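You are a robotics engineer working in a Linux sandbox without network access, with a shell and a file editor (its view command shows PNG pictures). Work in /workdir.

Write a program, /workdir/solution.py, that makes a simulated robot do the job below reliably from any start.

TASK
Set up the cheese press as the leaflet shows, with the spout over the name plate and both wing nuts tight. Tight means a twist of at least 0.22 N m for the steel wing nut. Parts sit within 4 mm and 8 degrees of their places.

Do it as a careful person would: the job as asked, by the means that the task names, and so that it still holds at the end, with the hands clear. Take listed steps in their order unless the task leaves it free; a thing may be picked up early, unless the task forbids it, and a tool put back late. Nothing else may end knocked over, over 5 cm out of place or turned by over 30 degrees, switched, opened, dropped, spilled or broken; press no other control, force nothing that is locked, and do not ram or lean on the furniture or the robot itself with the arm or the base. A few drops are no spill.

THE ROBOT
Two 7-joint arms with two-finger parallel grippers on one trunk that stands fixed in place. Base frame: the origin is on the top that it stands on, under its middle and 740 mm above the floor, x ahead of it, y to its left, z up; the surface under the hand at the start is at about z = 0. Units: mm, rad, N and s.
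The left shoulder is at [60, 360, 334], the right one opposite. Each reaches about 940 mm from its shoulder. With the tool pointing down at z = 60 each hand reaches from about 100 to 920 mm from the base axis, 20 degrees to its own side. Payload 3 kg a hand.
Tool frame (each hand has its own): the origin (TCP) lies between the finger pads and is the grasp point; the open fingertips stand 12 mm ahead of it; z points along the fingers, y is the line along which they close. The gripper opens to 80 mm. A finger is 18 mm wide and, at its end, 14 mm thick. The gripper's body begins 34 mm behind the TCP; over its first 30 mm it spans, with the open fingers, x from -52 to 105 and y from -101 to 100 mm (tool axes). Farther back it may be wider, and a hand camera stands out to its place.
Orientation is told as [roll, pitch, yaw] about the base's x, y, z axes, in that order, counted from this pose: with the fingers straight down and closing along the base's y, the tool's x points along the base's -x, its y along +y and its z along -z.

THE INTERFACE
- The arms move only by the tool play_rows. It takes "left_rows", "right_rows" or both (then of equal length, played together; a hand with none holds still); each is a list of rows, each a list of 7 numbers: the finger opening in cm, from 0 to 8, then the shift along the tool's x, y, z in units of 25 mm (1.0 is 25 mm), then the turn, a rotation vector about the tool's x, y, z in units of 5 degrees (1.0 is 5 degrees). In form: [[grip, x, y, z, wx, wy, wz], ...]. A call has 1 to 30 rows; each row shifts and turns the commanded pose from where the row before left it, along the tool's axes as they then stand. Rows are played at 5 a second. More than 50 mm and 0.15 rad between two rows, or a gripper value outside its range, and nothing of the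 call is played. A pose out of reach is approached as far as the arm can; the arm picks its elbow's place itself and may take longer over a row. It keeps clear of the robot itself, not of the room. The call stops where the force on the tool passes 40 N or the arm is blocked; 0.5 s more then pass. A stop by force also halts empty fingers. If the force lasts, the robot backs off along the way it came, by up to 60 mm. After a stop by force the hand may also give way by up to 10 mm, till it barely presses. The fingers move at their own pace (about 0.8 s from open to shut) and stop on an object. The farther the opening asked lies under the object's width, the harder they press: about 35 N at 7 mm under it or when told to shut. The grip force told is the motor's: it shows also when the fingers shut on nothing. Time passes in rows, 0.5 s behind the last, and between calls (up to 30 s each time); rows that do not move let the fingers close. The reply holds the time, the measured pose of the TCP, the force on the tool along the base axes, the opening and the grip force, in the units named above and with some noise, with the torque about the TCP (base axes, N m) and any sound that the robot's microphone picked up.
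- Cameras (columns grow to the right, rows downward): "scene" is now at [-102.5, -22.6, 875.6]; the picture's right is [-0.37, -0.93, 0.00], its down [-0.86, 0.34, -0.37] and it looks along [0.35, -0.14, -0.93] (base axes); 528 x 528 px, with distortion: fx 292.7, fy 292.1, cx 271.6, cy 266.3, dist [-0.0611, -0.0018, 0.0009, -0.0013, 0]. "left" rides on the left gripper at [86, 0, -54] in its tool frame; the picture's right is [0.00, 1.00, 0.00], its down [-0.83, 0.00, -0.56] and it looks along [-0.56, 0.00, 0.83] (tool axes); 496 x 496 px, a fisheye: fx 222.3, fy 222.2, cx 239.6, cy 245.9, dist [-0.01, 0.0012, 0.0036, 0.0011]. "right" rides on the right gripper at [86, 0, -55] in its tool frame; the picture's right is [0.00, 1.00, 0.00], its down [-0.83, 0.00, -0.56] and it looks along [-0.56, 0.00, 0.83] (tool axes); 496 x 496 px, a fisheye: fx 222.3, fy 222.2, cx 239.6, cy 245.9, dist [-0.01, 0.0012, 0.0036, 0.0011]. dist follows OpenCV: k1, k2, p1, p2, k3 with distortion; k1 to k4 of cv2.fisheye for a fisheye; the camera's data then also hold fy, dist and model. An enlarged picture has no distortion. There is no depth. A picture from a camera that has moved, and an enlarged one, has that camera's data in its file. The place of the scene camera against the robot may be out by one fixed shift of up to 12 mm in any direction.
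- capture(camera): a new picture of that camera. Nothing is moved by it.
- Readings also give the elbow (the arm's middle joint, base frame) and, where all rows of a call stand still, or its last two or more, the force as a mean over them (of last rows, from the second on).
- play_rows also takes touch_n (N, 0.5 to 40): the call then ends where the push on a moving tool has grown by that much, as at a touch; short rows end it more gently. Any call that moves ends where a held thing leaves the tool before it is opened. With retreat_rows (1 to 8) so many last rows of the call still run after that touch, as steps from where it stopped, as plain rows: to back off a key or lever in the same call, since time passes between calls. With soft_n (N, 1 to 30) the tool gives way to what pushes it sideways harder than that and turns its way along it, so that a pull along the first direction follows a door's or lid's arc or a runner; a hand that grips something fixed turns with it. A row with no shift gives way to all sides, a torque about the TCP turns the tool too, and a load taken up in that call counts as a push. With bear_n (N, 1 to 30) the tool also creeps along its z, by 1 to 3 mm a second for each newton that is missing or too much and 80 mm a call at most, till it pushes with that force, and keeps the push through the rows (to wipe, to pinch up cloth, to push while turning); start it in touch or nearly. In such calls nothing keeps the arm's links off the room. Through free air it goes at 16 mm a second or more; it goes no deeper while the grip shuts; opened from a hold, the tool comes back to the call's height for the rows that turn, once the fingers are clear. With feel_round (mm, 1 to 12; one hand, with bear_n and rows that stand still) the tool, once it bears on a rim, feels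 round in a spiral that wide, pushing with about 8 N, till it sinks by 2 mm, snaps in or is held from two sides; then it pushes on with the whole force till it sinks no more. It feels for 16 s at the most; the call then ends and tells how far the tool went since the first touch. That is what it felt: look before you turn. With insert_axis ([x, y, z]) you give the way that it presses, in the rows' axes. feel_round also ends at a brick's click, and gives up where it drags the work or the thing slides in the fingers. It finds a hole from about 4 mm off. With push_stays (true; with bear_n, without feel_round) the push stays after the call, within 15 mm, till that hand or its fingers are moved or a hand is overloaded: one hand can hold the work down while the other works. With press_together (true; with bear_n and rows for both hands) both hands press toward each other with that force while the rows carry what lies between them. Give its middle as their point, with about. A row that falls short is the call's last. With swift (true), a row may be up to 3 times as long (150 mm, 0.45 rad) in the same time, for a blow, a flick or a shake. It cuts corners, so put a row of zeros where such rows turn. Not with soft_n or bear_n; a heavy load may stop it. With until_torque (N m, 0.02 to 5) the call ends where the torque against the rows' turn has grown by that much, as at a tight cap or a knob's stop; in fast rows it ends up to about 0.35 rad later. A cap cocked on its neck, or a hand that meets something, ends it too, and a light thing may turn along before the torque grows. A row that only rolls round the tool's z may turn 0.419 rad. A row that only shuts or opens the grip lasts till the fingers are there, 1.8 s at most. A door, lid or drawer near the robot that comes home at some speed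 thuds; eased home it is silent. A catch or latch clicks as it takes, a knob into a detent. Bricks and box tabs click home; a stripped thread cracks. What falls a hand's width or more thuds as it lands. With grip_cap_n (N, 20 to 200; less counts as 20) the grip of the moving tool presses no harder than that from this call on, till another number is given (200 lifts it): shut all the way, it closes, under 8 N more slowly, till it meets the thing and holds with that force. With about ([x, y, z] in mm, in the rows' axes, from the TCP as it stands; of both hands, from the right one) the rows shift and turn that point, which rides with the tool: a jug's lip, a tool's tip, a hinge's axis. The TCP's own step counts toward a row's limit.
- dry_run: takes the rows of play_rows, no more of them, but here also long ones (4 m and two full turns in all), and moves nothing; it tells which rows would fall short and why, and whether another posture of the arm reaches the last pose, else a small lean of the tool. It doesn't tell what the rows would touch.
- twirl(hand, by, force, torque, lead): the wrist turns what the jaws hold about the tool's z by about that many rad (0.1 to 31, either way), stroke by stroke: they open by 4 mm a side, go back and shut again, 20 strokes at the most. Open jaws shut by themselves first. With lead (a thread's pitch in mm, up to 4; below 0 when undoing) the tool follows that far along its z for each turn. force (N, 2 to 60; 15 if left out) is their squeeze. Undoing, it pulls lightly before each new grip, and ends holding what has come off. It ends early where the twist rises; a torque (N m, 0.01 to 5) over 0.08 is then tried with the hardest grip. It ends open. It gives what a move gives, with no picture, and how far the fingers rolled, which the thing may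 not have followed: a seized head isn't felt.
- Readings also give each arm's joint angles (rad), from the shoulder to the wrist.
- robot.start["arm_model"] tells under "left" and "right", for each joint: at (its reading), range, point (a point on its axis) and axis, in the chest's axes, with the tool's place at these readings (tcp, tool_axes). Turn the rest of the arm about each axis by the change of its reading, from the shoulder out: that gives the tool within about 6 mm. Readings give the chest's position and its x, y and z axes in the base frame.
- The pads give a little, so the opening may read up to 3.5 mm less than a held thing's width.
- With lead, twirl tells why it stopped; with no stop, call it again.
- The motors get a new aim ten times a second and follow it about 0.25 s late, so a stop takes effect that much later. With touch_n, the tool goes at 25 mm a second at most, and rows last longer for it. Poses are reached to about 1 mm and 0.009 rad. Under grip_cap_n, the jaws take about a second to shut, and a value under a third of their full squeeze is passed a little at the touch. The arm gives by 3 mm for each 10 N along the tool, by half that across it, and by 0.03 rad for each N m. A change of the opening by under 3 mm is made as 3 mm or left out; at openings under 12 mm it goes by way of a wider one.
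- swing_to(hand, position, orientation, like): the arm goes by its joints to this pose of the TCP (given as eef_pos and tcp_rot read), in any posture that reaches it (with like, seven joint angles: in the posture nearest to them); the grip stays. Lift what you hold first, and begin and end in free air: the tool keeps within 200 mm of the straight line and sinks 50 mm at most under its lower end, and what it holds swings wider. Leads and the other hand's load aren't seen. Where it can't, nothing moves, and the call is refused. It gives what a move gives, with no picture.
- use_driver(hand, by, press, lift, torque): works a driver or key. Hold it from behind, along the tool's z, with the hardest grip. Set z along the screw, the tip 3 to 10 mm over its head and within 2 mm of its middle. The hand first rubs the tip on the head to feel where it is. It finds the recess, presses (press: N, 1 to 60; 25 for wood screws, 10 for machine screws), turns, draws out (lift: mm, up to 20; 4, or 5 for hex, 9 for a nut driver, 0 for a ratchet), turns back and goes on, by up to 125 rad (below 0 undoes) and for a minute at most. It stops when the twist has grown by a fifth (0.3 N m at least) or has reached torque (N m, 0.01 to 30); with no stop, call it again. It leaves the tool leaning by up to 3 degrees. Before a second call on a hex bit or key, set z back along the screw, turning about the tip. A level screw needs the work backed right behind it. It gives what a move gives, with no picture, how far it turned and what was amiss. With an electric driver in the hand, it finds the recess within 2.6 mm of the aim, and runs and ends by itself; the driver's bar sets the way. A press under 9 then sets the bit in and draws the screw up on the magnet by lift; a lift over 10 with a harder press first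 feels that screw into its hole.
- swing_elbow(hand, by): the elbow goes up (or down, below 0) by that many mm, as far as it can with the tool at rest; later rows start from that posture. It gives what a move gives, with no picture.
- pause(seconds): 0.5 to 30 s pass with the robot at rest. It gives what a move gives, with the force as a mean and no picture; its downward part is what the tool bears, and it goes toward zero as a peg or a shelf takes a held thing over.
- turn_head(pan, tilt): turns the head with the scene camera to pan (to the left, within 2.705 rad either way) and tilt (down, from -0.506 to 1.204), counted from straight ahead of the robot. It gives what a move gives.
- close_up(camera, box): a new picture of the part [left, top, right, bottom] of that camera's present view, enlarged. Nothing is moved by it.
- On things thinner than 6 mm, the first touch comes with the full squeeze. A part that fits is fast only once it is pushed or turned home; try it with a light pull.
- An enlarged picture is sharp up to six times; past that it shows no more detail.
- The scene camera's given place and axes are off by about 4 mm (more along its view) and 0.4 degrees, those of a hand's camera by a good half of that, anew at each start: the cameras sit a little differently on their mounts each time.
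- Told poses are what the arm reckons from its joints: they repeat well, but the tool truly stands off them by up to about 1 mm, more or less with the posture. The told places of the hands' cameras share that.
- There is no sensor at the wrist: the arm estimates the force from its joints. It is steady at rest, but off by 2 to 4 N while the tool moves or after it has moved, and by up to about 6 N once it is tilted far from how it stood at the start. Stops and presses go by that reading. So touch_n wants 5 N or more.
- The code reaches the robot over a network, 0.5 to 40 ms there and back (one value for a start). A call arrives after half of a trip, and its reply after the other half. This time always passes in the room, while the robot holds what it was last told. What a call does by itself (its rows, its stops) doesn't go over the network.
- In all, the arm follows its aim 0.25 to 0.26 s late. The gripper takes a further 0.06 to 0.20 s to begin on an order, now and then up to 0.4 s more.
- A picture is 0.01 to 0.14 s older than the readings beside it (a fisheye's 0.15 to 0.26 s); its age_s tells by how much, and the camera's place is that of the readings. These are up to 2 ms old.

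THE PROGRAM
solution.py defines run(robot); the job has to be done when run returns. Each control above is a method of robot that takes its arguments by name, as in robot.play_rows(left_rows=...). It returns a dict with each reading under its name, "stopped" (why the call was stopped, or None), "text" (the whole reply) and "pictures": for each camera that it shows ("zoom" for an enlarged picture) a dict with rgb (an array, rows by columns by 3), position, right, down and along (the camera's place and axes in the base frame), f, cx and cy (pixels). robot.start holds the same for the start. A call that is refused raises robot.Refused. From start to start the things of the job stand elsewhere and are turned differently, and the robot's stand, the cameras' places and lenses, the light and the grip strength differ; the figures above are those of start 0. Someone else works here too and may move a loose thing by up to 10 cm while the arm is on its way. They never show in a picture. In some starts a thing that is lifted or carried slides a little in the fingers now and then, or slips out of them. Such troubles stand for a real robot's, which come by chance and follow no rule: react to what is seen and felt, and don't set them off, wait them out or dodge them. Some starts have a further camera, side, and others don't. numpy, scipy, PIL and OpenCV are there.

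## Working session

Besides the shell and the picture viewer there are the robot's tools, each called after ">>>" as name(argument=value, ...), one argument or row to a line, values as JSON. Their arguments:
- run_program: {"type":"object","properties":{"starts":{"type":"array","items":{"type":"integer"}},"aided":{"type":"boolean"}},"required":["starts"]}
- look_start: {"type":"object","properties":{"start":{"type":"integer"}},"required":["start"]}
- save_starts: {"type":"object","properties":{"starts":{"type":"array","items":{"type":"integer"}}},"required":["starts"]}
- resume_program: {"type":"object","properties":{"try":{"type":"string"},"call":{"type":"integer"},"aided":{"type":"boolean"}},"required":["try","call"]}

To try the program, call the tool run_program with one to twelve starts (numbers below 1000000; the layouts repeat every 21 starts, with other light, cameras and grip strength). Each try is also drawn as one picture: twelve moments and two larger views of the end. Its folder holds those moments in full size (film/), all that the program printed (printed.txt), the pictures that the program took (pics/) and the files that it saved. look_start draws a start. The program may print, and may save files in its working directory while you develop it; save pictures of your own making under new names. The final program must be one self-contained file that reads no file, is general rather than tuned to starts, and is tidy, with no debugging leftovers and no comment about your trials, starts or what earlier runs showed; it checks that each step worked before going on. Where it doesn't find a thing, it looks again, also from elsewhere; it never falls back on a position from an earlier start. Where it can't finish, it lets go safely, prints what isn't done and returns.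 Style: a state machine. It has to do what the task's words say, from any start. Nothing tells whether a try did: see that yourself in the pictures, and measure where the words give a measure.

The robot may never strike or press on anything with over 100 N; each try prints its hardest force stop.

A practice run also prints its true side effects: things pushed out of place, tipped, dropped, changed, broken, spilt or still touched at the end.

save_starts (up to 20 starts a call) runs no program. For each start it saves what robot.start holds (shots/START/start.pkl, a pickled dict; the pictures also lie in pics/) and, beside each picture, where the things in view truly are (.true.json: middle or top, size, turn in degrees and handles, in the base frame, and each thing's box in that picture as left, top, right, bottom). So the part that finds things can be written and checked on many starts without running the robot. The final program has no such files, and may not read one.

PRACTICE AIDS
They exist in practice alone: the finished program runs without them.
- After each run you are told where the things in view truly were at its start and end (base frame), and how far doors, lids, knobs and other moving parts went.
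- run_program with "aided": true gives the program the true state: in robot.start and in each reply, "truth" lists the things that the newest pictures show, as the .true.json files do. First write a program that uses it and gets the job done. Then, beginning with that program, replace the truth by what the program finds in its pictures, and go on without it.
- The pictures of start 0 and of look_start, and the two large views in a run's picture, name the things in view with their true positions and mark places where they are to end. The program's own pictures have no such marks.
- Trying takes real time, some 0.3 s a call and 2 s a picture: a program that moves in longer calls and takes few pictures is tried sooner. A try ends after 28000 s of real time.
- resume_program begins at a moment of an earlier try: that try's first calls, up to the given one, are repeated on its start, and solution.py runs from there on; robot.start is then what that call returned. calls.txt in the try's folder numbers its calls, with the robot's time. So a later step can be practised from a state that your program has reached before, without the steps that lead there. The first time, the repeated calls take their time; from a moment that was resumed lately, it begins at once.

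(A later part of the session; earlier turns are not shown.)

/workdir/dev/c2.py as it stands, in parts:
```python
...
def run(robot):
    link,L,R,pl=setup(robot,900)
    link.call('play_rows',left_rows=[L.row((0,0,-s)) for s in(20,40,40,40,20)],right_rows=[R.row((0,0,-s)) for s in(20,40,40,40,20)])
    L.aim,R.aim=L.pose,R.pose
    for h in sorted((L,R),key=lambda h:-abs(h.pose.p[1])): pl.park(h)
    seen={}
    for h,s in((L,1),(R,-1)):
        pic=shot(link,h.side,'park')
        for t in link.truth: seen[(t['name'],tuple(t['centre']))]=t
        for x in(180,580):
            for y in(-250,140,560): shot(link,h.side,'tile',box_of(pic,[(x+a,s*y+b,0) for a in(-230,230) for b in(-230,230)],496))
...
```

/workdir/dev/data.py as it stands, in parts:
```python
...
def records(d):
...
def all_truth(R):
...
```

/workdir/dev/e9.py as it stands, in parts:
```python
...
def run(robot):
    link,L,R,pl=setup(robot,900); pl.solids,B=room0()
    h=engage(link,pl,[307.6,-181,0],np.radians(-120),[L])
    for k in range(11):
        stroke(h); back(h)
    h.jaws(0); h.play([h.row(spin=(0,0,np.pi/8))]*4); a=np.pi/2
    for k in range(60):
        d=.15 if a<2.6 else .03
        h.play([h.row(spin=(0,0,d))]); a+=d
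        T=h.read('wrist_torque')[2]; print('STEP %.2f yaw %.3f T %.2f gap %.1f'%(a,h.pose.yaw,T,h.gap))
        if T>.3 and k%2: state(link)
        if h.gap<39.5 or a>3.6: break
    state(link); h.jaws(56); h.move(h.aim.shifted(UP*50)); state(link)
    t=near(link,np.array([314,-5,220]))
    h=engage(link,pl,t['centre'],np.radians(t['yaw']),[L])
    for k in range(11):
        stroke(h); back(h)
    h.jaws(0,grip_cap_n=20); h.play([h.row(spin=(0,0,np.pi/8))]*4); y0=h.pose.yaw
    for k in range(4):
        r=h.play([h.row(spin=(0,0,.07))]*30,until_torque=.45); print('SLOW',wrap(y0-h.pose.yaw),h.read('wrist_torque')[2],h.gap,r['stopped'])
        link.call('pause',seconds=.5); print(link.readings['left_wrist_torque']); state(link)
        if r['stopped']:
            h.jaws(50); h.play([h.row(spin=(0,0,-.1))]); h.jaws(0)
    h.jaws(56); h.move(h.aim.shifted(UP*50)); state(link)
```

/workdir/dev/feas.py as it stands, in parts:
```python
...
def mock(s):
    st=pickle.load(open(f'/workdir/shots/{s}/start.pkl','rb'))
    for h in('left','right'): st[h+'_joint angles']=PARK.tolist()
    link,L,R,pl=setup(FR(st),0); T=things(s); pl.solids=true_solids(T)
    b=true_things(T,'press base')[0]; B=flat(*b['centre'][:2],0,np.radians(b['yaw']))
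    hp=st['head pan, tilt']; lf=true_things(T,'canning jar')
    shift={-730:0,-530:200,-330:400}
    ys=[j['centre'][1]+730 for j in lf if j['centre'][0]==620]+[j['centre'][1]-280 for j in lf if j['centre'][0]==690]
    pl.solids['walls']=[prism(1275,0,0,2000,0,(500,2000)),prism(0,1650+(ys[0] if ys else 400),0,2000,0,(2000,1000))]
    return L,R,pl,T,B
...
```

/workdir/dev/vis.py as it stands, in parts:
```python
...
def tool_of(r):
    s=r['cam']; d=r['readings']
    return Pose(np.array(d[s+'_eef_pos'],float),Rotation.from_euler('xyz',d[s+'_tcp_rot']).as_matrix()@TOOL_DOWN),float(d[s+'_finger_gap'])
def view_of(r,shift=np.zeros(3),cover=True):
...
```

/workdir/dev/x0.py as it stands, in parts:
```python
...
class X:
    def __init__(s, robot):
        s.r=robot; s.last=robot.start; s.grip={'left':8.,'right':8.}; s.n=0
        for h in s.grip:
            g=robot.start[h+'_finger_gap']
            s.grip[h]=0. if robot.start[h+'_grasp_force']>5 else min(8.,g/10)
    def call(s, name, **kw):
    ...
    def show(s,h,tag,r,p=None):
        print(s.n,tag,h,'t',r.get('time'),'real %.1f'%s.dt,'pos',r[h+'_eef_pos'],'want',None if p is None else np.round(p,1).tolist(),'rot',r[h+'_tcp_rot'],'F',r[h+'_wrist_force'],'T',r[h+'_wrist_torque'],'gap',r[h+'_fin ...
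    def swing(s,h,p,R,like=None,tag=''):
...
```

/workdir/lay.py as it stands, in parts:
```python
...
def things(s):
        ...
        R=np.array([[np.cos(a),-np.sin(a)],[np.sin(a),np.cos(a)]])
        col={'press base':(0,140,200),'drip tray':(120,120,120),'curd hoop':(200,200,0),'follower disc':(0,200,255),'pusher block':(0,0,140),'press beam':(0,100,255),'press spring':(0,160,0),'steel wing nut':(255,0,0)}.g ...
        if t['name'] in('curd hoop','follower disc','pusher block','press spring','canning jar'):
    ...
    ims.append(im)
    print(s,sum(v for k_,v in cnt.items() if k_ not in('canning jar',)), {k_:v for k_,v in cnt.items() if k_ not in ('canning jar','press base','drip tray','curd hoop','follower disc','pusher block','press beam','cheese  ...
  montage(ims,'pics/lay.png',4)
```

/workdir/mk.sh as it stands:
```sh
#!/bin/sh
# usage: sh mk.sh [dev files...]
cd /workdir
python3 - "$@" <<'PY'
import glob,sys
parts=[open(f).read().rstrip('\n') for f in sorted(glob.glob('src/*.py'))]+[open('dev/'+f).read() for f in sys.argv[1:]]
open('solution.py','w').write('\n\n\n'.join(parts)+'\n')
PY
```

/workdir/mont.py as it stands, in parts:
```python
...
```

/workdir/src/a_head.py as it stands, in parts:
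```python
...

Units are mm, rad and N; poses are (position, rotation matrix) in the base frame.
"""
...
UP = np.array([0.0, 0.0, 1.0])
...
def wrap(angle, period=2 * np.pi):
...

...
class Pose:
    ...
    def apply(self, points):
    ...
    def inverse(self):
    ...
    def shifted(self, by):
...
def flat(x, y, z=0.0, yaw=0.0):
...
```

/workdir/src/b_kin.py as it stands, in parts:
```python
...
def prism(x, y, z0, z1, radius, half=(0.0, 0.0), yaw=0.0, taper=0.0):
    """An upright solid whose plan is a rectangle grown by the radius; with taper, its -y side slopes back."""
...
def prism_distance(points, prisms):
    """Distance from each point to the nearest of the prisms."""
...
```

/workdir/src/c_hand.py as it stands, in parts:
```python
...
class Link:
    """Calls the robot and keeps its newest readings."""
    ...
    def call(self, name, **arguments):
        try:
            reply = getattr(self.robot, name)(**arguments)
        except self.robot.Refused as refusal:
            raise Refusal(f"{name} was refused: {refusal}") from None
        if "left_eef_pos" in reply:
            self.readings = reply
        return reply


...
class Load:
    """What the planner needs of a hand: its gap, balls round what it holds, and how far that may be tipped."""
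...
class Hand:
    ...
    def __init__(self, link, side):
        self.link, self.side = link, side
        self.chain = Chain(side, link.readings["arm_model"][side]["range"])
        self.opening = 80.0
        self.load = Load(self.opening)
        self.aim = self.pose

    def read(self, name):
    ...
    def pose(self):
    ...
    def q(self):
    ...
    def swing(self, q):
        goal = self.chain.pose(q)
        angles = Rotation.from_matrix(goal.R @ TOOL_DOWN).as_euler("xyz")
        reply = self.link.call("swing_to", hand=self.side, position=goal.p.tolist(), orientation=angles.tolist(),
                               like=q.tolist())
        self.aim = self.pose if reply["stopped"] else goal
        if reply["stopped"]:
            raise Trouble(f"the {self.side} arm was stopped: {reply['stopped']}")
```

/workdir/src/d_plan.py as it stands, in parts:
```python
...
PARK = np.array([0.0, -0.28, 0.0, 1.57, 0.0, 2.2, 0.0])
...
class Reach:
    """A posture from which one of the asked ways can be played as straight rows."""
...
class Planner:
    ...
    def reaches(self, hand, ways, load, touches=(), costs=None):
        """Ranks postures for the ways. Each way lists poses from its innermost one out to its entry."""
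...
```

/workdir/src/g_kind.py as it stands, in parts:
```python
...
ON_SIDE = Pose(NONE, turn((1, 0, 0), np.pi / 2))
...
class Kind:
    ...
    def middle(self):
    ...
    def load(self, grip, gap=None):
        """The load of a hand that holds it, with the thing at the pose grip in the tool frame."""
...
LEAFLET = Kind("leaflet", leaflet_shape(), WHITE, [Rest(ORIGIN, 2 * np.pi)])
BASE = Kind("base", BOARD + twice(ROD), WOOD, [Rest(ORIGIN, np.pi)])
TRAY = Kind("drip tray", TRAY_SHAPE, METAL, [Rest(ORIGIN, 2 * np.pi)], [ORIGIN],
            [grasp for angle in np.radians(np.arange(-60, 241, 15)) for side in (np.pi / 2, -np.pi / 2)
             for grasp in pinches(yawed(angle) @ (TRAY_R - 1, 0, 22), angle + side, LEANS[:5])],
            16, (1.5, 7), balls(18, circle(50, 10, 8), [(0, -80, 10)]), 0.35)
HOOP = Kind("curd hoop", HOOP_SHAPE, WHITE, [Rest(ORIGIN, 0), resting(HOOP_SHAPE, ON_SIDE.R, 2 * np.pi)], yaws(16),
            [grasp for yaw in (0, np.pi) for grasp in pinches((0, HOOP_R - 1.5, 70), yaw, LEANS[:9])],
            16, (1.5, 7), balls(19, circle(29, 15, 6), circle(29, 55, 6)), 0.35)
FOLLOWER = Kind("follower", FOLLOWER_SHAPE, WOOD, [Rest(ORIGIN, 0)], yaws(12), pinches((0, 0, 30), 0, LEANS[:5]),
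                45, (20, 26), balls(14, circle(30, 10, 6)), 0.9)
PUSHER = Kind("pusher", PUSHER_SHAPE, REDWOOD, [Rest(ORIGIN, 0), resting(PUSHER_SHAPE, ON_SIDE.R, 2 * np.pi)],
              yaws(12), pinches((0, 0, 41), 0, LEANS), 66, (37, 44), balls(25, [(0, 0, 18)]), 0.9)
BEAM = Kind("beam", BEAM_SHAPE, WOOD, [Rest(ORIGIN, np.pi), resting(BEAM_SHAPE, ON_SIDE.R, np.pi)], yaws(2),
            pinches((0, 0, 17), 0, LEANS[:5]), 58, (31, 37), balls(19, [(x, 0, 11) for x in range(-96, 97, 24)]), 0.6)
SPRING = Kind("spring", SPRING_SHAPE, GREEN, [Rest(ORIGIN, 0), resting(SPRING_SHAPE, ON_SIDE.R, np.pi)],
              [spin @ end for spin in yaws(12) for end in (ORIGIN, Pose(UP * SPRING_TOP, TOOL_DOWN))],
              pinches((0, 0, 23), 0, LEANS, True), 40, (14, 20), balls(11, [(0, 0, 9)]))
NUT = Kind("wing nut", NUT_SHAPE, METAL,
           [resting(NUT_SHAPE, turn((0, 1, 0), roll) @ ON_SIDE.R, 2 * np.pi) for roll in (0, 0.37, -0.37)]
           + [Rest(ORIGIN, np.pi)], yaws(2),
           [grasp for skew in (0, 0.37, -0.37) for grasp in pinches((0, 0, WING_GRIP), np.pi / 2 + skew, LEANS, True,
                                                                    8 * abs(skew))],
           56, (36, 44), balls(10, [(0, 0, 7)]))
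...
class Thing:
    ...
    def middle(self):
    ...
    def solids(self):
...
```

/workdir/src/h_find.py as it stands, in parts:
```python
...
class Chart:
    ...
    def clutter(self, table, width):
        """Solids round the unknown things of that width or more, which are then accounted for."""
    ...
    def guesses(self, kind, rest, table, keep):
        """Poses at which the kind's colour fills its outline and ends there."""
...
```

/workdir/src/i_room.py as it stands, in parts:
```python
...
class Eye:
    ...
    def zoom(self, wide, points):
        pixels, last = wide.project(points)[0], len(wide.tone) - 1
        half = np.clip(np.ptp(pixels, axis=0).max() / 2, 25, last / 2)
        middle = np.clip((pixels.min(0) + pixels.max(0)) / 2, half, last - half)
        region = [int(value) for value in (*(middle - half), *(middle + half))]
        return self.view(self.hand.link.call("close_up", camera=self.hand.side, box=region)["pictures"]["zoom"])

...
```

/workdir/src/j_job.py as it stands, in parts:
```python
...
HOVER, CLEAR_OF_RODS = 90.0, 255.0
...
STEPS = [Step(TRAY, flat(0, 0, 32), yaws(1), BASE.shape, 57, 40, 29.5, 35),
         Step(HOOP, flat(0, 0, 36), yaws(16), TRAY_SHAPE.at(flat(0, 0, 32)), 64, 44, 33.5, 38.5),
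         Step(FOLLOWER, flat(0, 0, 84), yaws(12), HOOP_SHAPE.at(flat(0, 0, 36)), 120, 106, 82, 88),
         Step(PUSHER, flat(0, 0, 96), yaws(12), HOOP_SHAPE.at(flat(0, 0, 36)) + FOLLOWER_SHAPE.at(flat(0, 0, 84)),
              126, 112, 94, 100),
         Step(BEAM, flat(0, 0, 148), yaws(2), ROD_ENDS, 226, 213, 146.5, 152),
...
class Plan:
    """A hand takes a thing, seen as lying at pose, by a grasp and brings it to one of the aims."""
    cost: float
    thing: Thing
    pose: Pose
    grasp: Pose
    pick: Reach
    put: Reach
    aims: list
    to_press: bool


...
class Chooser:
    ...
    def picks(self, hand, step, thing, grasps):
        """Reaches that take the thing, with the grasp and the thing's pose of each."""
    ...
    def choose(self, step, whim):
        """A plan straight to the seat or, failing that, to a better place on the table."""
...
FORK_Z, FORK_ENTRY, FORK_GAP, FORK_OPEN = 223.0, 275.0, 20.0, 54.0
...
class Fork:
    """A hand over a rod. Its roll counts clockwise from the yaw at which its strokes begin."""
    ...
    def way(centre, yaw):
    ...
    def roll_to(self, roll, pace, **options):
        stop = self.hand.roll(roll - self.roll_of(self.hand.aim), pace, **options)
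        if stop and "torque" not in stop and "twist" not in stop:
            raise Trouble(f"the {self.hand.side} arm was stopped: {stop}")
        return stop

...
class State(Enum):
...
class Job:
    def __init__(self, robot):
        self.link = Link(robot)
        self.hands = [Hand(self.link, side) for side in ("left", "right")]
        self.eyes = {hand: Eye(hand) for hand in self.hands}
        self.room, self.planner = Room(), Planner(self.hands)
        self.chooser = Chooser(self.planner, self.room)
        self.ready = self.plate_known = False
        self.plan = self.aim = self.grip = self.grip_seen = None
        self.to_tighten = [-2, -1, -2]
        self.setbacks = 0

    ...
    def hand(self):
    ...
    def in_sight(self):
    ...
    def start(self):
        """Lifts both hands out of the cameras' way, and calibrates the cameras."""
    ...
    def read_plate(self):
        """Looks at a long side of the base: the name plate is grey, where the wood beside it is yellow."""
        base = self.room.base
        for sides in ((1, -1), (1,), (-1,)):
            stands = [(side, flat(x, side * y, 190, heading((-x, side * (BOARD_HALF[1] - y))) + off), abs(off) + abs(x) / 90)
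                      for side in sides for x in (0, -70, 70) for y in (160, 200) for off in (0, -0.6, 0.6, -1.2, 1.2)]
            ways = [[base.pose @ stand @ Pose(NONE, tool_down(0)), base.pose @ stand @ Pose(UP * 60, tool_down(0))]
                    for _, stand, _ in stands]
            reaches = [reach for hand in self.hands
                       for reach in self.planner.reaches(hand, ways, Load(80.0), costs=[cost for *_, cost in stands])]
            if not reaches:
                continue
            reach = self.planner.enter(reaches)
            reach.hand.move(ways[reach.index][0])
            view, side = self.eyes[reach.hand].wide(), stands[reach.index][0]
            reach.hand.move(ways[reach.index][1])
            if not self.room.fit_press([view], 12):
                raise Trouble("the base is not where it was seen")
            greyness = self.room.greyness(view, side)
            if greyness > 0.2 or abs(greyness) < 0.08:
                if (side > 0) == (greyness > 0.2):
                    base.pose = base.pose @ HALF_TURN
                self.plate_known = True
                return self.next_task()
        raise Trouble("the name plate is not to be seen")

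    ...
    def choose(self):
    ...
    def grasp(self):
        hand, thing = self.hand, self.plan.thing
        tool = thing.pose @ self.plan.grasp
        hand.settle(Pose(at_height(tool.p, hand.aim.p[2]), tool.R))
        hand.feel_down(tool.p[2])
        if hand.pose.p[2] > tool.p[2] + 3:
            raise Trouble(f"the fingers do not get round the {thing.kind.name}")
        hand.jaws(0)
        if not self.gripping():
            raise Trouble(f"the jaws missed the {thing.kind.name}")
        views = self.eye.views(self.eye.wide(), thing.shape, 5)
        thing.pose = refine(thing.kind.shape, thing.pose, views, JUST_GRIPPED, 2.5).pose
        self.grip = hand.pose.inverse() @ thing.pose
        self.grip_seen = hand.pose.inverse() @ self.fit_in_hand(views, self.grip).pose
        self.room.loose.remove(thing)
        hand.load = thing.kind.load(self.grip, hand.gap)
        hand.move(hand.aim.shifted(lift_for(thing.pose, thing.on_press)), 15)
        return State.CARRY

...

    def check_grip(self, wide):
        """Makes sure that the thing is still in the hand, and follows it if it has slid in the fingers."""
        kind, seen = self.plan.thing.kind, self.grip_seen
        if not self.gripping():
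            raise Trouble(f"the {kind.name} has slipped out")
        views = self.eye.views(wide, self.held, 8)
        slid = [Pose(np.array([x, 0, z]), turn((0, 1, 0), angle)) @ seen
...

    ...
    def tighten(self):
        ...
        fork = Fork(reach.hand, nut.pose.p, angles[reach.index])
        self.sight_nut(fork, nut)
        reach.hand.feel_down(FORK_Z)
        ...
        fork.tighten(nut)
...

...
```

```bash
cd /workdir; grep -rhoE "stopped: [^'\]]{0,160}|STROKE.*" runs/02[3-7]*/printed.txt runs/02[3-7]*/log.txt 2>/dev/null | sed 's/[0-9.]\+/N/g' | grep -i "torq\|twist" | sed 's/.*\] //' | sort | uniq -c | sort -rn | head; grep -rhiE "torque|twist" runs/*/printed.txt | cut -c1-400 | tail -3; ls runs/030_start57; cat runs/030_start57/log.txt | head -30 | cut -c1-260
```

```text
      5 stopped in row N (right hand): the torque grew by the amount
SLOW 2.463 0.12 16.0 stopped in row 3 (left hand): the torque grew by the amount asked; the commanded pose is now the measured one
  #145 play_ l t523.6 p[314.1, -4.4, 220.8] r[0.0, 0.0, -2.763] F[-0.8, -0.1, -1.5] T[-0.15, 0.06, 0.11] g16.0/21 {'until_torque': 0.45} ['stopped in row 3 (left hand): the torque grew by the amount asked; the commanded pose is now the measured one']  
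SLOW 2.465 0.11 16.0 stopped in row 3 (left hand): the torque grew by the amount asked; the commanded pose is now the measured one
calls.txt
film
film.png
log.txt
pics
plan.pkl
printed.txt
rec.pkl
shift.pkl
solution.py
  #1 play_ l t1.5 p[413.0, 445.7, 520.5] r[0.0, -0.002, 0.0] F[-1.5, -1.2, 1.7] T[0.04, -0.08, 0.01] g79.9/0    
  #2 swing l t3.2 p[410.5, 360.4, 621.5] r[0.0, 0.346, -0.002] F[-1.9, -0.6, -0.4] T[0.15, -0.07, 0.06] g79.9/0   qerr 0.01 [-0.01 -0.28  0.01  1.57  0.    2.2  -0.  ]
  #3 swing r t5.9 p[410.6, -359.2, 621.7] r[-0.003, 0.349, -0.003] F[-0.1, 0.2, -0.1] T[0.02, 0.05, 0.14] g79.9/0   qerr 0.01 [ 0.01 -0.28 -0.    1.57 -0.    2.2   0.01]
  #11 play_ l t7.2 p[409.9, 360.1, 621.2] r[0.0, 0.346, 0.0] F[-2.6, -1.1, -0.6] T[0.17, 0.02, 0.03] g29.5/0    
  #20 play_ r t9.4 p[410.0, -359.8, 621.3] r[-0.003, 0.349, -0.003] F[0.0, 0.5, -0.2] T[-0.02, 0.09, 0.14] g30.1/0    
== drip tray left 6.533956978001669 [ 27.47 -58.91  22.  ] [-0.77  0.44  0.3   2.51 -0.57  0.24 -2.35] 16.830825805664062 [-0.08  0.24  0.2   2.71 -0.24  0.2  -1.02] 5.164619445800781
  #22 play_ l t10.8 p[409.9, 360.2, 621.1] r[0.0, 0.346, 0.0] F[-2.6, -1.1, -0.5] T[0.17, 0.01, 0.03] g15.7/0    
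  #23 swing l t14.8 p[527.4, 360.9, 267.4] r[-0.272, 0.281, -2.431] F[-1.2, 0.3, 0.6] T[-0.15, -0.23, 0.17] g15.7/0   qerr 0.04 [-0.41 -0.16  0.51  2.42 -0.4   0.91 -2.04]
  #24 swing l t16.5 p[474.0, 517.2, 112.5] r[-0.004, -0.002, -2.41] F[-1.6, -0.9, 1.5] T[0.1, -0.21, 0.16] g15.7/0   qerr 0.03 [-0.98  0.16  0.58  2.58 -0.22  0.43 -2.62]
  #26 play_ l t17.8 p[474.5, 517.0, 36.3] r[-0.004, -0.002, -2.41] F[-1.8, -0.6, 1.0] T[-0.03, -0.15, 0.24] g15.7/0    
  #27 play_ l t18.6 p[474.4, 517.1, 37.5] r[-0.004, -0.002, -2.41] F[-1.3, -0.2, 0.7] T[-0.1, -0.08, 0.1] g15.7/0    
  #28 play_ l t19.3 p[474.1, 517.2, 37.4] r[0.007, 0.002, -2.41] F[-0.8, 0.2, 1.1] T[-0.14, -0.02, 0.01] g15.7/0    
  #29 play_ l t20.4 p[474.7, 516.9, 22.1] r[0.007, 0.002, -2.41] F[-1.7, -0.6, 1.4] T[-0.16, -0.17, 0.19] g15.7/0 {'touch_n': 6.0}   
  #31 play_ l t21.5 p[474.7, 517.0, 22.2] r[0.007, 0.002, -2.41] F[-1.8, -0.5, 1.5] T[-0.18, -0.06, 0.23] g4.7/30    
  #32 play_ l t23.4 p[474.1, 516.6, 112.3] r[0.004, 0.0, -2.41] F[-2.0, 0.5, -2.2] T[-0.07, -0.08, 0.03] g4.7/30    
!REL lifted drip tray 4.7 ([-6.0, -50.4, 12.1], 1, -25, 4.7) None
  #35 swing l t25.3 p[483.8, 431.1, 327.1] r[0.0, 0.002, -1.799] F[-1.8, 0.2, -2.1] T[-0.11, -0.36, 0.03] g4.7/30   qerr 0.04 [-0.91 -0.46  0.69  2.44  0.33  1.08 -2.23]
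  #36 swing l t27.3 p[450.8, 288.7, 284.0] r[-0.004, 0.004, -1.381] F[-1.3, 0.7, -1.2] T[0.06, -0.25, 0.01] g4.7/30   qerr 0.02 [-0.12 -0.41  0.3   2.61  0.15  0.94 -1.31]
  #37 play_ l t29.4 p[450.9, 288.1, 78.9] r[-0.002, 0.004, -1.381] F[-2.5, -0.7, -1.4] T[0.04, -0.36, 0.1] g4.7/30    
!REL over   drip tray 4.7 ([-5.7, -50.8, 13.0], 1, -25, 4.7)
  #40 play_ l t31.5 p[450.7, 288.2, 54.0] r[-0.005, 0.004, -1.379] F[-1.3, -0.2, -2.2] T[-0.07, -0.09, 0.24] g4.7/31 {'touch_n': 6.0} ["stopped in row 7 (left hand): the force on the tool changed by as much as was asked; the commanded pose now lies on the row'
!contact drip tray [-0.23 -0.13  0.33]
  #41 play_ l t32.4 p[450.7, 288.1, 54.4] r[-0.004, 0.004, -1.381] F[-1.5, -0.4, -2.6] T[-0.07, -0.12, 0.24] g4.7/30    
  #42 play_ l t33.3 p[450.8, 288.2, 54.4] r[-0.004, 0.004, -1.379] F[-1.3, 0.3, -0.2] T[-0.16, -0.05, 0.22] g15.7/0    
  #43 play_ l t34.9 p[449.9, 288.5, 144.6] r[0.007, -0.007, -1.379] F[-1.2, -0.9, 0.7] T[0.01, -0.1, -0.04] g15.7/0    
!placed drip tray (array([15., -3., 10.]), 0, [32.0, 52.0])
  #45 play_ l t36.6 p[449.5, 289.0, 284.0] r[0.007, -0.007, -1.379] F[-2.2, -1.0, 0.0] T[0.11, -0.14, 0.14] g15.7/0    
== curd hoop left 0.6085997544208603 [ 0.  44.5 70. ] [ 0.78  0.32  0.    2.46 -0.    0.36 -1.88] 29.0 [ 0.1   0.02  0.18  2.79 -0.01  0.34 -1.79] 28.04230499267578
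  #46 play_ l t38.6 p[449.7, 289.0, 283.7] r[0.007, -0.007, -1.379] F[-2.3, -1.0, 0.1] T[0.1, -0.14, 0.14] g15.7/0    
  #47 swing l t40.4 p[479.9, 211.2, 221.6] r[-0.201, 0.019, -2.513] F[-2.4, 0.4, 1.3] T[-0.03, -0.07, 0.15] g15.7/0   qerr 0.05 [ 0.39 -0.06 -0.01  2.42 -0.15  0.95 -2.03]
```

```bash
cd /workdir; mkdir -p dev/old; mv dev/{aid,exp,nutx,c1,c2,e1,e2,e3,e4,e5,e7,e8,e9,feas,feas2,feas3,k1,k2,an1,an2,x0}.py dev/old/
sed -i 's/if stop and "torque" not in stop and "twist" not in stop:/if stop and "torque" not in stop:/' src/j_job.py
cat > dev/aid.py <<'EOF'
import time as _time, pickle as _pickle
np.set_printoptions(precision=2,suppress=True,linewidth=200)
_LOG=[None]; _N=[0]; _P=[0]; _REC=[]; _SNAP=[]; _JOB=[None]; _ST=['']
KINDS={'cheese press leaflet':LEAFLET,'press base':BASE,'drip tray':TRAY,'curd hoop':HOOP,'press beam':BEAM,'follower disc':FOLLOWER,'press spring':SPRING,'steel wing nut':NUT,'pusher block':PUSHER}
BYNAME={k.name:k for k in KINDS.values()}
def log(*a):
    if _LOG[0] is None: _LOG[0]=open('log.txt','w')
    print(*a,file=_LOG[0],flush=True)
_print=print
def print(*a,**k):
    _print(*a,**k)
    if 'file' not in k: log('!!',*a)
_call=Link.call
def _logged(self,name,**kw):
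    _N[0]+=1
    try: r=_call(self,name,**kw)
    except Trouble as e:
        log('  #%d'%_N[0],name,'REFUSED',e,kw if name=='swing_to' else ''); raise
    if r.get('truth'): self.truth=r['truth']
    if name in('capture','close_up'):
        _P[0]+=1; log('  #%d pic %d %s'%(_N[0],_P[0],kw))
        _REC.append(dict(tag=_ST[0],call=_N[0],cam=kw['camera'],zoom=name=='close_up',truth=r.get('truth'),snap=snapshot(_JOB[0]),readings={k:v for k,v in self.readings.items() if k.startswith(('left_','right_'))}))
    h=kw.get('hand') or ('left' if 'left_rows' in kw else 'right' if 'right_rows' in kw else None)
    if h and h+'_eef_pos' in r:
        ex=[l[:130] for l in r['text'].split('\n') if not l.startswith(('xx','left_','right_','chest','head','time','left joints','right joints'))]
        opt={k:v for k,v in kw.items() if k not in('left_rows','right_rows','hand','position','orientation','like')}
        log('  #%d %s %s t%.1f p%s r%s F%s T%s g%.1f/%.0f'%(_N[0],name[:5],h[0],r['time'],r[h+'_eef_pos'],r[h+'_tcp_rot'],r[h+'_wrist_force'],r[h+'_wrist_torque'],r[h+'_finger_gap'],r[h+'_grasp_force']),opt or '',ex or '', 'qerr %.2f'%np.abs(np.array(r[h+'_joint angles'])-kw['like']).max() if 'like' in kw else '',np.array(r[h+'_joint angles']) if 'like' in kw else '')
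    return r
Link.call=_logged
def _pp(p): return None if p is None else (p.p.tolist(),p.R.tolist())
def _up(p): return None if p is None else Pose(np.array(p[0]),np.array(p[1]))
def _tp(t): return None if t is None else (t.kind.name,_pp(t.pose),t.on_press)
def _tu(t): return None if t is None else Thing(BYNAME[t[0]],_up(t[1]),1.0,t[2])
def snapshot(j):
    r=j.room; p=j.plan
    return dict(table=r.table,leaflet=_tp(r.leaflet),base=_tp(r.base),clutter=[tuple(map(float,c)) for c in r.clutter],loose=[_tp(t) for t in r.loose],placed=[_tp(t) for t in r.placed],
      doubted=[(k.name,q.tolist()) for k,q in r.doubted],shift=[j.eyes[h].shift.tolist() for h in j.hands],opening=[h.opening for h in j.hands],aims=[_pp(h.aim) for h in j.hands],
      flags={k:(list(v) if isinstance(v,list) else v) for k,v in vars(j).items() if isinstance(v,(bool,int,float)) or k=='to_tighten'},poses={k:_pp(getattr(j,k)) for k in('aim','grip','grip_seen')},
      plan=p and dict(thing=_tp(p.thing),index=r.loose.index(p.thing) if p.thing in r.loose else None,pose=_pp(p.pose),grasp=_pp(p.grasp),side=p.pick.hand.side,pick=p.pick.entry.tolist(),put=p.put.entry.tolist(),aims=[(_pp(a),float(c)) for a,c in p.aims],to_press=p.to_press))
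def restore(j,s):
    r=j.room; r.table=s['table']; r.leaflet=_tu(s['leaflet']); r.base=_tu(s['base']); r.clutter=list(s['clutter']); r.loose=[_tu(t) for t in s['loose']]; r.placed=[_tu(t) for t in s['placed']]
    r.doubted=[(BYNAME[k],np.array(q)) for k,q in s['doubted']]
    for h,sh,o,a in zip(j.hands,s['shift'],s['opening'],s['aims']): j.eyes[h].shift=np.array(sh); h.opening=o; h.aim=_up(a); h.load=Load(h.gap)
    for k,v in s['flags'].items(): setattr(j,k,v)
    for k,v in s['poses'].items(): setattr(j,k,_up(v))
    p=s['plan']
    if p:
        h=next(h for h in j.hands if h.side==p['side']); t=_tu(p['thing']) if p['index'] is None else r.loose[p['index']]
        j.plan=Plan(0,t,_up(p['pose']),_up(p['grasp']),Reach(h,0,np.array(p['pick']),0),Reach(h,0,np.array(p['put']),0),[(_up(a),c) for a,c in p['aims']],p['to_press'])
        if j.grip: h.load=t.kind.load(j.grip,h.gap)
    j.planner.solids=r.solids()
def vs(kind,pose):
    T=[t for t in getattr(_JOB[0].link,'truth',None) or [] if KINDS.get(t['name']) is kind]; m=pose.apply(kind.middle)
    if not T: return 'at %s'%m.round(1)
    t=min(T,key=lambda t:np.linalg.norm(t['centre']-m))
    return 'at %s err %s yaw %.0f/%s tilt %.0f/%s'%(m.round(1),(m-t['centre']).round(1),np.degrees(pose.yaw),t['yaw'],np.degrees(np.arccos(np.clip(pose.R[2,2],-1,1))),t['tilt'])
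def _wrap(cls,name,after):
    f=getattr(cls,name)
    def g(self,*a,**k):
        r=f(self,*a,**k); after(self,r,*a); return r
    setattr(cls,name,g)
_LAST=[None]
_refine=refine
def refine(*a,**k):
    _LAST[0]=_refine(*a,**k); return _LAST[0]
_locate=locate
def locate(shape,guesses,views,reach,*a,**k):
    f=_locate(shape,guesses,views,reach,*a,**k); _LAST[0]=f
    if _ST[0]!='survey': log('   locate m%.2f n%.0f moved %s %.1fdeg'%(f.match,f.count,(f.pose.p-guesses[0].p).round(1),np.degrees(wrap(f.pose.yaw-guesses[0].yaw))))
    return f
_wrap(Room,'refit',lambda s,r,t,*a:log('=refit',t.kind.name,r,'m%.2f n%.0f'%(_LAST[0].match,_LAST[0].count),vs(t.kind,t.pose)))
_wrap(Room,'fit_press',lambda s,r,*a:log('=press',r,vs(BASE,s.base.pose)))
_wrap(Room,'greyness',lambda s,r,v,side:log('=grey',side,r))
_wrap(Room,'survey',lambda s,r,*a:[log('=found',t.kind.name,'%.2f'%t.match,vs(t.kind,t.pose)) for t in s.things]+[log('=clutter',s.table,np.array(s.clutter).round(0).tolist())])
_wrap(Job,'fit_in_hand',lambda s,r,*a:_FH.append(round(float(r.match),2)))
_FH=[]
def _gl(s,r,*a):
    log('=grip',s.plan.thing.kind.name,_FH,s.grip.p.round(1),vs(s.plan.thing.kind,s.hand.pose@s.grip)); _FH.clear()
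_wrap(Job,'check_grip',_gl)
_wrap(Job,'let_in',lambda s,r,*a:log('=let_in',s.step.kind.name,r,'foot %.1f'%s.hand.pose.apply(s.grip.p)[2]))
_wrap(Job,'sight_nut',lambda s,r,f,n:log('=nut',vs(NUT,n.pose),'z %.1f'%n.pose.p[2]))
_wrap(Job,'choose',lambda s,r:log('=plan',s.plan.thing.kind.name,s.hand.side,'cost %.1f (%.1f %.1f)'%(s.plan.cost,s.plan.pick.cost,s.plan.put.cost),'press' if s.plan.to_press else 'RELAY','grasp',s.plan.grasp.p.round(0),'lean %.2f'%np.arccos(-s.plan.grasp.R[2,2]),s.plan.pick.entry,s.plan.put.entry))
def _state(name):
    f=getattr(Job,name)
    def g(self):
        _ST[0]=name; _SNAP.append((_N[0],name,snapshot(self))); t=_time.process_time()
        log('STATE',name,'call',_N[0],'t%.0f'%self.link.readings['time'],'placed',len(self.room.placed),'setbacks',self.setbacks)
        try: return f(self)
        finally: log('   cpu %s %.1f'%(name,_time.process_time()-t))
    setattr(Job,name,g)
for _s in State:
    if _s is not State.DONE: _state(_s.name.lower())
RANGES=[[-2.86234, 2.86234], [-1.72788, 1.72788], [-2.86234, 2.86234], [0.10472, 3.03687], [-2.86234, 2.86234], [-0.57596, 3.12414], [-3.64774, 2.07694]]
RESUME=None
def _dump():
    _pickle.dump(_REC,open('rec.pkl','wb')); _pickle.dump(_SNAP,open('states.pkl','wb'))
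def guard(seconds):
    import threading,os,sys
    def stop():
        _print('GUARD: out of real time',flush=True); _dump()
        import faulthandler; faulthandler.dump_traceback(file=sys.stdout); sys.stdout.flush(); os._exit(3)
    t=threading.Timer(seconds,stop); t.daemon=True; t.start()
GUARD=3600
def run(robot):
    guard(GUARD)
    robot.start.setdefault('arm_model',{h:{'range':RANGES} for h in('left','right')})
    job=_JOB[0]=Job(robot); job.link.truth=robot.start.get('truth')
    if RESUME:
        _N[0],name,snap=RESUME; restore(job,snap); job.start=lambda:State[name.upper()]
    try: job.run()
    finally:
        _dump()
        if robot.start.get('truth') is not None: log('END',[(t['name'],t['centre'],t['yaw'],t['tilt']) for t in job.link.call('capture',camera='scene')['truth']])
EOF
cat > dev/res.py <<'EOF'
# usage: python3 dev/res.py RUN CALL  -> writes dev/resume.py
import pickle,sys
S=pickle.load(open(f'/workdir/runs/{sys.argv[1]}/states.pkl','rb'))
if len(sys.argv)<3: print([(n,s) for n,s,_ in S]); sys.exit()
s=[s for s in S if s[0]==int(sys.argv[2]) and (len(sys.argv)<4 or s[1]==sys.argv[3])][0]
open('/workdir/dev/resume.py','w').write('RESUME=_pickle.loads(%r)\n'%pickle.dumps(s)); print(s[:2])
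EOF
cat > dev/mock.py <<'EOF'
import sys,time,glob,os,pickle; sys.path[:0]=['/workdir','/workdir/dev']; os.chdir('/workdir')
for _f in sorted(glob.glob('/workdir/src/*.py')): exec(compile(open(_f).read(),_f,'exec'))
from lay import things
np.set_printoptions(precision=2,suppress=True,linewidth=200)
KINDS={'cheese press leaflet':LEAFLET,'press base':BASE,'drip tray':TRAY,'curd hoop':HOOP,'press beam':BEAM,'follower disc':FOLLOWER,'press spring':SPRING,'steel wing nut':NUT,'pusher block':PUSHER}
def true_pose(t):
    P=flat(*t['centre'][:2],t['foot_top_z'][0],np.radians(t['yaw']))
    if t['name']=='drip tray': P=P@flat(0,14)
    if t['name']=='steel wing nut': P=P@ON_SIDE.shifted(np.array([0,11.5,8.5]))
    return P
class Rob: pass
def job_of(s,T=None):
    r=Rob(); r.start=pickle.load(open(f'shots/0/start.pkl','rb'))
    for h in('left','right'): r.start[h+'_joint angles']=PARK.tolist()
    j=Job(r); room=j.room; T=T or things(s); room.table=580
    for t in T:
        if t['name']=='canning jar':
            room.clutter.append(prism(*t['centre'][:2],0,t['size'][2]+5,t['size'][0]/2+14))
            if t['centre'][0]==620: room.table=t['centre'][1]+730+580
            if t['centre'][0]==690: room.table=t['centre'][1]-280+580
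            continue
        th=Thing(KINDS[t['name']],true_pose(t))
        if th.kind is BASE: room.base=th
        elif th.kind is LEAFLET: room.leaflet=th
        else: room.loose.append(th)
    return j
def play(j,tag):
    room=j.room; out=[]
    for step in STEPS:
        for k in range(3):
            j.planner.solids=room.solids(); t=time.time()
            if not j.in_sight(): out.append('?'); break
            try: p=j.chooser.choose(step,0)
            except Trouble as e: out.append('FAIL-'+step.kind.name); room.loose.remove([t for t in room.loose if t.kind is step.kind][0]); break
            out.append('%s%s%.0f/%.0fs'%(p.pick.hand.side[0],'' if p.to_press else 'RELAY',p.cost,time.time()-t))
            if p.to_press: room.loose.remove(p.thing); break
            tool=p.pick.hand.chain.pose(p.put.entry); p.thing.pose=(tool@p.grasp.inverse()).shifted(-UP*HOVER)
        room.placed.append(Thing(step.kind,room.base.pose@step.seat,1,True))
    j.planner.solids=room.solids()
    for nut in room.placed[-2:]:
        ways=[Fork.way(nut.pose.p,a) for a in np.arange(12)*np.pi/6]
        R=[r for h in j.hands for r in j.planner.reaches(h,ways,Load(FORK_OPEN),('rods',*room.placed))]
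        out.append('F%.0f'%min(r.cost for r in R) if R else 'FAIL-fork')
    print(tag,room.base.pose.p[:2],' '.join(out),flush=True)
if __name__=='__main__':
    from data import *
    for d in SURVEYS[int(sys.argv[1])::int(sys.argv[2])]:
        play(job_of(0,all_truth([r for r in records(d) if r['tag'] in('park','tile')])),d.split('/')[-1])
EOF
sh mk.sh aid.py; python3 -c "import solution"; export OMP_NUM_THREADS=1 OPENBLAS_NUM_THREADS=1; (timeout 500 python3 dev/mock.py 0 2 > /tmp/m0.txt 2>&1 & timeout 500 python3 dev/mock.py 1 2 > /tmp/m1.txt 2>&1; wait); cat /tmp/m0.txt /tmp/m1.txt
```

```text
028_start22 [245.  73.] r6/2s r1/1s FAIL-follower r2/0s l6/0s l4/1s l4/0s l3/1s l6/1s F1 F2
028_start24 [366. 195.] r7/2s r1/1s r1/0s l3/0s l4/0s l4/2s r5/0s FAIL-wing nut FAIL-wing nut F2 F1
029_start27 [482. 424.] lRELAY14/2s l2/1s l1/1s l1/0s l1/0s l5/1s r4/1s l4/1s l4/2s l3/1s F1 F1
029_start31 [ 363. -135.] r4/1s l2/0s lRELAY7/1s l1/0s l1/0s FAIL-beam r3/0s r4/1s r4/2s r4/0s F1 F1
029_start33 [373. 246.] l11/1s r1/1s l2/0s l4/0s l4/0s l4/0s r5/0s l3/1s FAIL-wing nut F1 F1
029_start36 [387. 276.] l6/1s l1/1s l2/0s r4/1s r5/1s l4/1s r8/1s l3/1s FAIL-wing nut F1 F2
029_start40 [219.  22.] l3/2s r1/2s lRELAY8/1s l1/0s r3/0s l5/2s r3/0s l3/0s r4/2s l5/1s FAIL-fork F1
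030_start29 [ 284. -100.] r5/1s l1/1s r16/1s l1/0s r5/0s l4/1s l5/1s r5/0s FAIL-wing nut F3 F1
030_start35 [336. 162.] l4/1s r1/0s r1/0s l2/0s l7/0s l4/1s l4/0s l4/1s l4/0s F1 F1
030_start39 [ 234. -178.] l14/3s l1/1s r19/1s l3/0s l10/1s r4/1s r5/1s r3/2s r5/1s FAIL-fork F1
030_start45 [366. 195.] r7/2s r1/1s r1/0s l3/0s l4/0s l4/2s r5/0s FAIL-wing nut FAIL-wing nut F2 F1
030_start52 [ 363. -135.] r4/1s l2/0s lRELAY7/1s l1/0s l1/0s FAIL-beam r3/0s r4/1s r4/2s r4/0s F1 F1
030_start57 [387. 276.] l6/1s l1/1s l2/0s r4/1s r5/1s l4/1s r8/1s l3/1s FAIL-wing nut F1 F2
028_start23 [323. -91.] r2/1s l1/1s r1/0s l1/0s r5/0s r5/1s FAIL-spring l4/1s r6/1s F1 F2
028_start25 [ 325. -199.] r6/2s l4/1s r9/1s l1/0s rRELAY10/0s l4/0s r4/1s r3/0s r4/2s FAIL-wing nut F1 F1
029_start28 [372.  57.] l3/1s l4/1s l1/0s r2/0s r4/0s l3/0s l4/1s l3/1s l3/1s F1 F1
029_start32 [198. -12.] r4/2s l1/1s r8/1s r2/0s l4/0s r3/0s r4/1s l8/1s FAIL-wing nut F1 FAIL-fork
029_start34 [286. -72.] l2/2s l8/2s r1/0s l1/0s rRELAY8/0s r4/0s r4/1s FAIL-spring r4/2s FAIL-wing nut F2 F1
029_start37 [350. 180.] l6/1s r1/1s l6/1s l3/0s FAIL-beam r3/1s l3/1s l3/1s l4/1s F1 F1
030_start26 [368. 265.] l7/1s l1/1s l3/0s l3/0s lRELAY9/1s r5/1s l3/1s r3/1s l3/0s l11/0s F3 F1
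030_start30 [ 351. -224.] r4/1s r3/1s r3/0s l4/1s r5/0s r4/1s r4/1s r6/1s r8/2s F1 F3
030_start38 [380. 171.] l3/1s r1/1s l1/0s r4/0s rRELAY13/1s l4/0s r3/1s l3/0s l3/2s l7/1s F1 F1
030_start43 [245.  74.] r6/2s r1/1s FAIL-follower r2/0s l6/0s l4/1s l4/0s l3/1s l6/1s F1 F2
030_start48 [482. 424.] lRELAY14/2s l2/1s l1/1s l1/0s l1/0s l5/1s r4/1s l4/1s l4/2s l3/1s F1 F1
030_start54 [373. 246.] l11/1s r1/1s l2/0s l4/0s l4/0s l4/0s r5/1s l3/1s FAIL-wing nut F1 F1
```

```bash
cd /workdir; cat > dev/m2.py <<'EOF'
from mock import *
from data import *
ims=[]
for name,kinds in (('028_start22',[FOLLOWER]),('028_start24',[NUT]),('029_start31',[BEAM]),('029_start33',[NUT]),('029_start36',[NUT]),('030_start29',[NUT]),('028_start23',[SPRING]),('028_start25',[NUT]),('029_start32',[NUT]),('029_start34',[SPRING,NUT]),('029_start37',[BEAM])):
    T=all_truth([r for r in records('runs/'+name) if r['tag'] in('park','tile')]); j=job_of(0,T); room=j.room
    for kind in kinds:
        step=[s for s in STEPS if s.kind is kind][0]; order=[s.kind for s in STEPS]
        room.loose=[t for t in room.loose if order.index(t.kind)>=order.index(kind)]
        j.planner.solids=room.solids()
        for t in room.loose:
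            if t.kind is kind:
                P={h.side:j.chooser.picks(h,step,t,kind.grasps) for h in j.hands}
                near=sorted((float(prism_distance(t.middle[None],s)[0]),getattr(getattr(k,'kind',0),'name',k)) for k,s in j.planner.solids.items() if k is not t)[:3]
                print(name,kind.name,t.middle,'yaw %.0f'%np.degrees(t.pose.yaw),{k:(len(v),v and round(v[0][0].cost,1)) for k,v in P.items()},near,'table',room.table)
EOF
cd dev; python3 m2.py
```

```text
028_start22 follower [  53.  -178.    17.5] yaw -121 {'left': (0, []), 'right': (0, [])} [(78.27474975585938, 'spring'), (102.81114959716797, 'spring'), (166.72840881347656, 'board')] table 580
028_start24 wing nut [ 200.03 -295.04    8.5 ] yaw -141 {'left': (0, []), 'right': (0, [])} [(574.968505859375, 'room'), (1000.0, 'board'), (1000.0, 'pegs')] table 580
028_start24 wing nut [214.   133.95   8.5 ] yaw -175 {'left': (14, np.float64(6.0)), 'right': (22, np.float64(3.7))} [(63.792213439941406, 'board'), (95.22401428222656, 'pegs'), (516.0498046875, 'room')] table 580
029_start31 beam [ 183. -508.   11.] yaw 3 {'left': (0, []), 'right': (0, [])} [(102.35771942138672, 'spring'), (127.38458251953125, 'wing nut'), (592.0, 'room')] table 580
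029_start33 wing nut [128.02  35.04   8.5 ] yaw -29 {'left': (0, []), 'right': (0, [])} [(175.06198120117188, 'board'), (614.956298828125, 'room'), (1000.0, 'pegs')] table 580
029_start33 wing nut [ 450.95 -116.02    8.5 ] yaw 108 {'left': (46, np.float64(0.0)), 'right': (52, np.float64(0.0))} [(324.04754638671875, 'room'), (1000.0, 'board'), (1000.0, 'pegs')] table 580
029_start36 wing nut [ 84.02 158.05   8.5 ] yaw -21 {'left': (0, []), 'right': (0, [])} [(191.8505401611328, 'board'), (491.953369140625, 'room'), (1000.0, 'pegs')] table 580
029_start36 wing nut [ 237.95 -244.      8.5 ] yaw 94 {'left': (28, np.float64(0.0)), 'right': (38, np.float64(1.5))} [(537.0499267578125, 'room'), (1000.0, 'board'), (1000.0, 'pegs')] table 580
030_start29 wing nut [ 154.95 -245.01    8.5 ] yaw 98 {'left': (0, []), 'right': (0, [])} [(50.202701568603516, 'board'), (118.11483001708984, 'pegs'), (620.049560546875, 'room')] table 580
030_start29 wing nut [ 425.96 -592.03    8.5 ] yaw 131 {'left': (0, []), 'right': (41, np.float64(0.1))} [(349.0377197265625, 'room'), (1000.0, 'board'), (1000.0, 'pegs')] table 580
028_start23 spring [  14. -191.   16.] yaw -29 {'left': (0, []), 'right': (0, [])} [(184.99273681640625, 'board'), (761.0, 'room'), (1000.0, 'pegs')] table 580
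028_start23 spring [ 129. -505.   16.] yaw -149 {'left': (0, []), 'right': (79, np.float64(1.6))} [(69.61886596679688, 'wing nut'), (646.0, 'room'), (1000.0, 'board')] table 580
028_start25 wing nut [ 328.   -513.95    8.5 ] yaw 4 {'left': (0, []), 'right': (92, np.float64(0.1))} [(190.04983520507812, 'board'), (447.00347900390625, 'room'), (1000.0, 'pegs')] table 580
028_start25 wing nut [ 213.95 -365.      8.5 ] yaw 95 {'left': (0, []), 'right': (0, [])} [(49.7441520690918, 'board'), (130.5938720703125, 'rods'), (561.0498046875, 'room')] table 580
029_start32 wing nut [ 178.05 -283.      8.5 ] yaw -90 {'left': (0, []), 'right': (0, [])} [(114.94395446777344, 'wing nut'), (186.93150329589844, 'board'), (596.949951171875, 'room')] table 580
029_start32 wing nut [ 255.04 -172.98    8.5 ] yaw -64 {'left': (12, np.float64(0.9)), 'right': (7, np.float64(2.9))} [(71.80668640136719, 'board'), (102.98780822753906, 'pegs'), (113.38465881347656, 'wing nut')] table 580
029_start34 spring [ 448. -112.   16.] yaw 137 {'left': (118, np.float64(0.2)), 'right': (147, np.float64(0.2))} [(35.70539093017578, 'board'), (81.25897979736328, 'rods'), (105.63695526123047, 'pegs')] table 580
029_start34 spring [ 111. -460.   16.] yaw 96 {'left': (0, []), 'right': (0, [])} [(664.0, 'room'), (1000.0, 'board'), (1000.0, 'pegs')] table 580
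029_start34 wing nut [ 240.01 -320.95    8.5 ] yaw -15 {'left': (0, []), 'right': (0, [])} [(162.39511108398438, 'board'), (534.987060546875, 'room'), (1000.0, 'pegs')] table 580
029_start34 wing nut [ 339.96 -477.98    8.5 ] yaw 60 {'left': (0, []), 'right': (65, np.float64(0.0))} [(435.0433349609375, 'room'), (1000.0, 'board'), (1000.0, 'pegs')] table 580
029_start37 beam [ 203. -326.   11.] yaw -61 {'left': (0, []), 'right': (0, [])} [(572.0, 'room'), (1000.0, 'board'), (1000.0, 'pegs')] table 580
```

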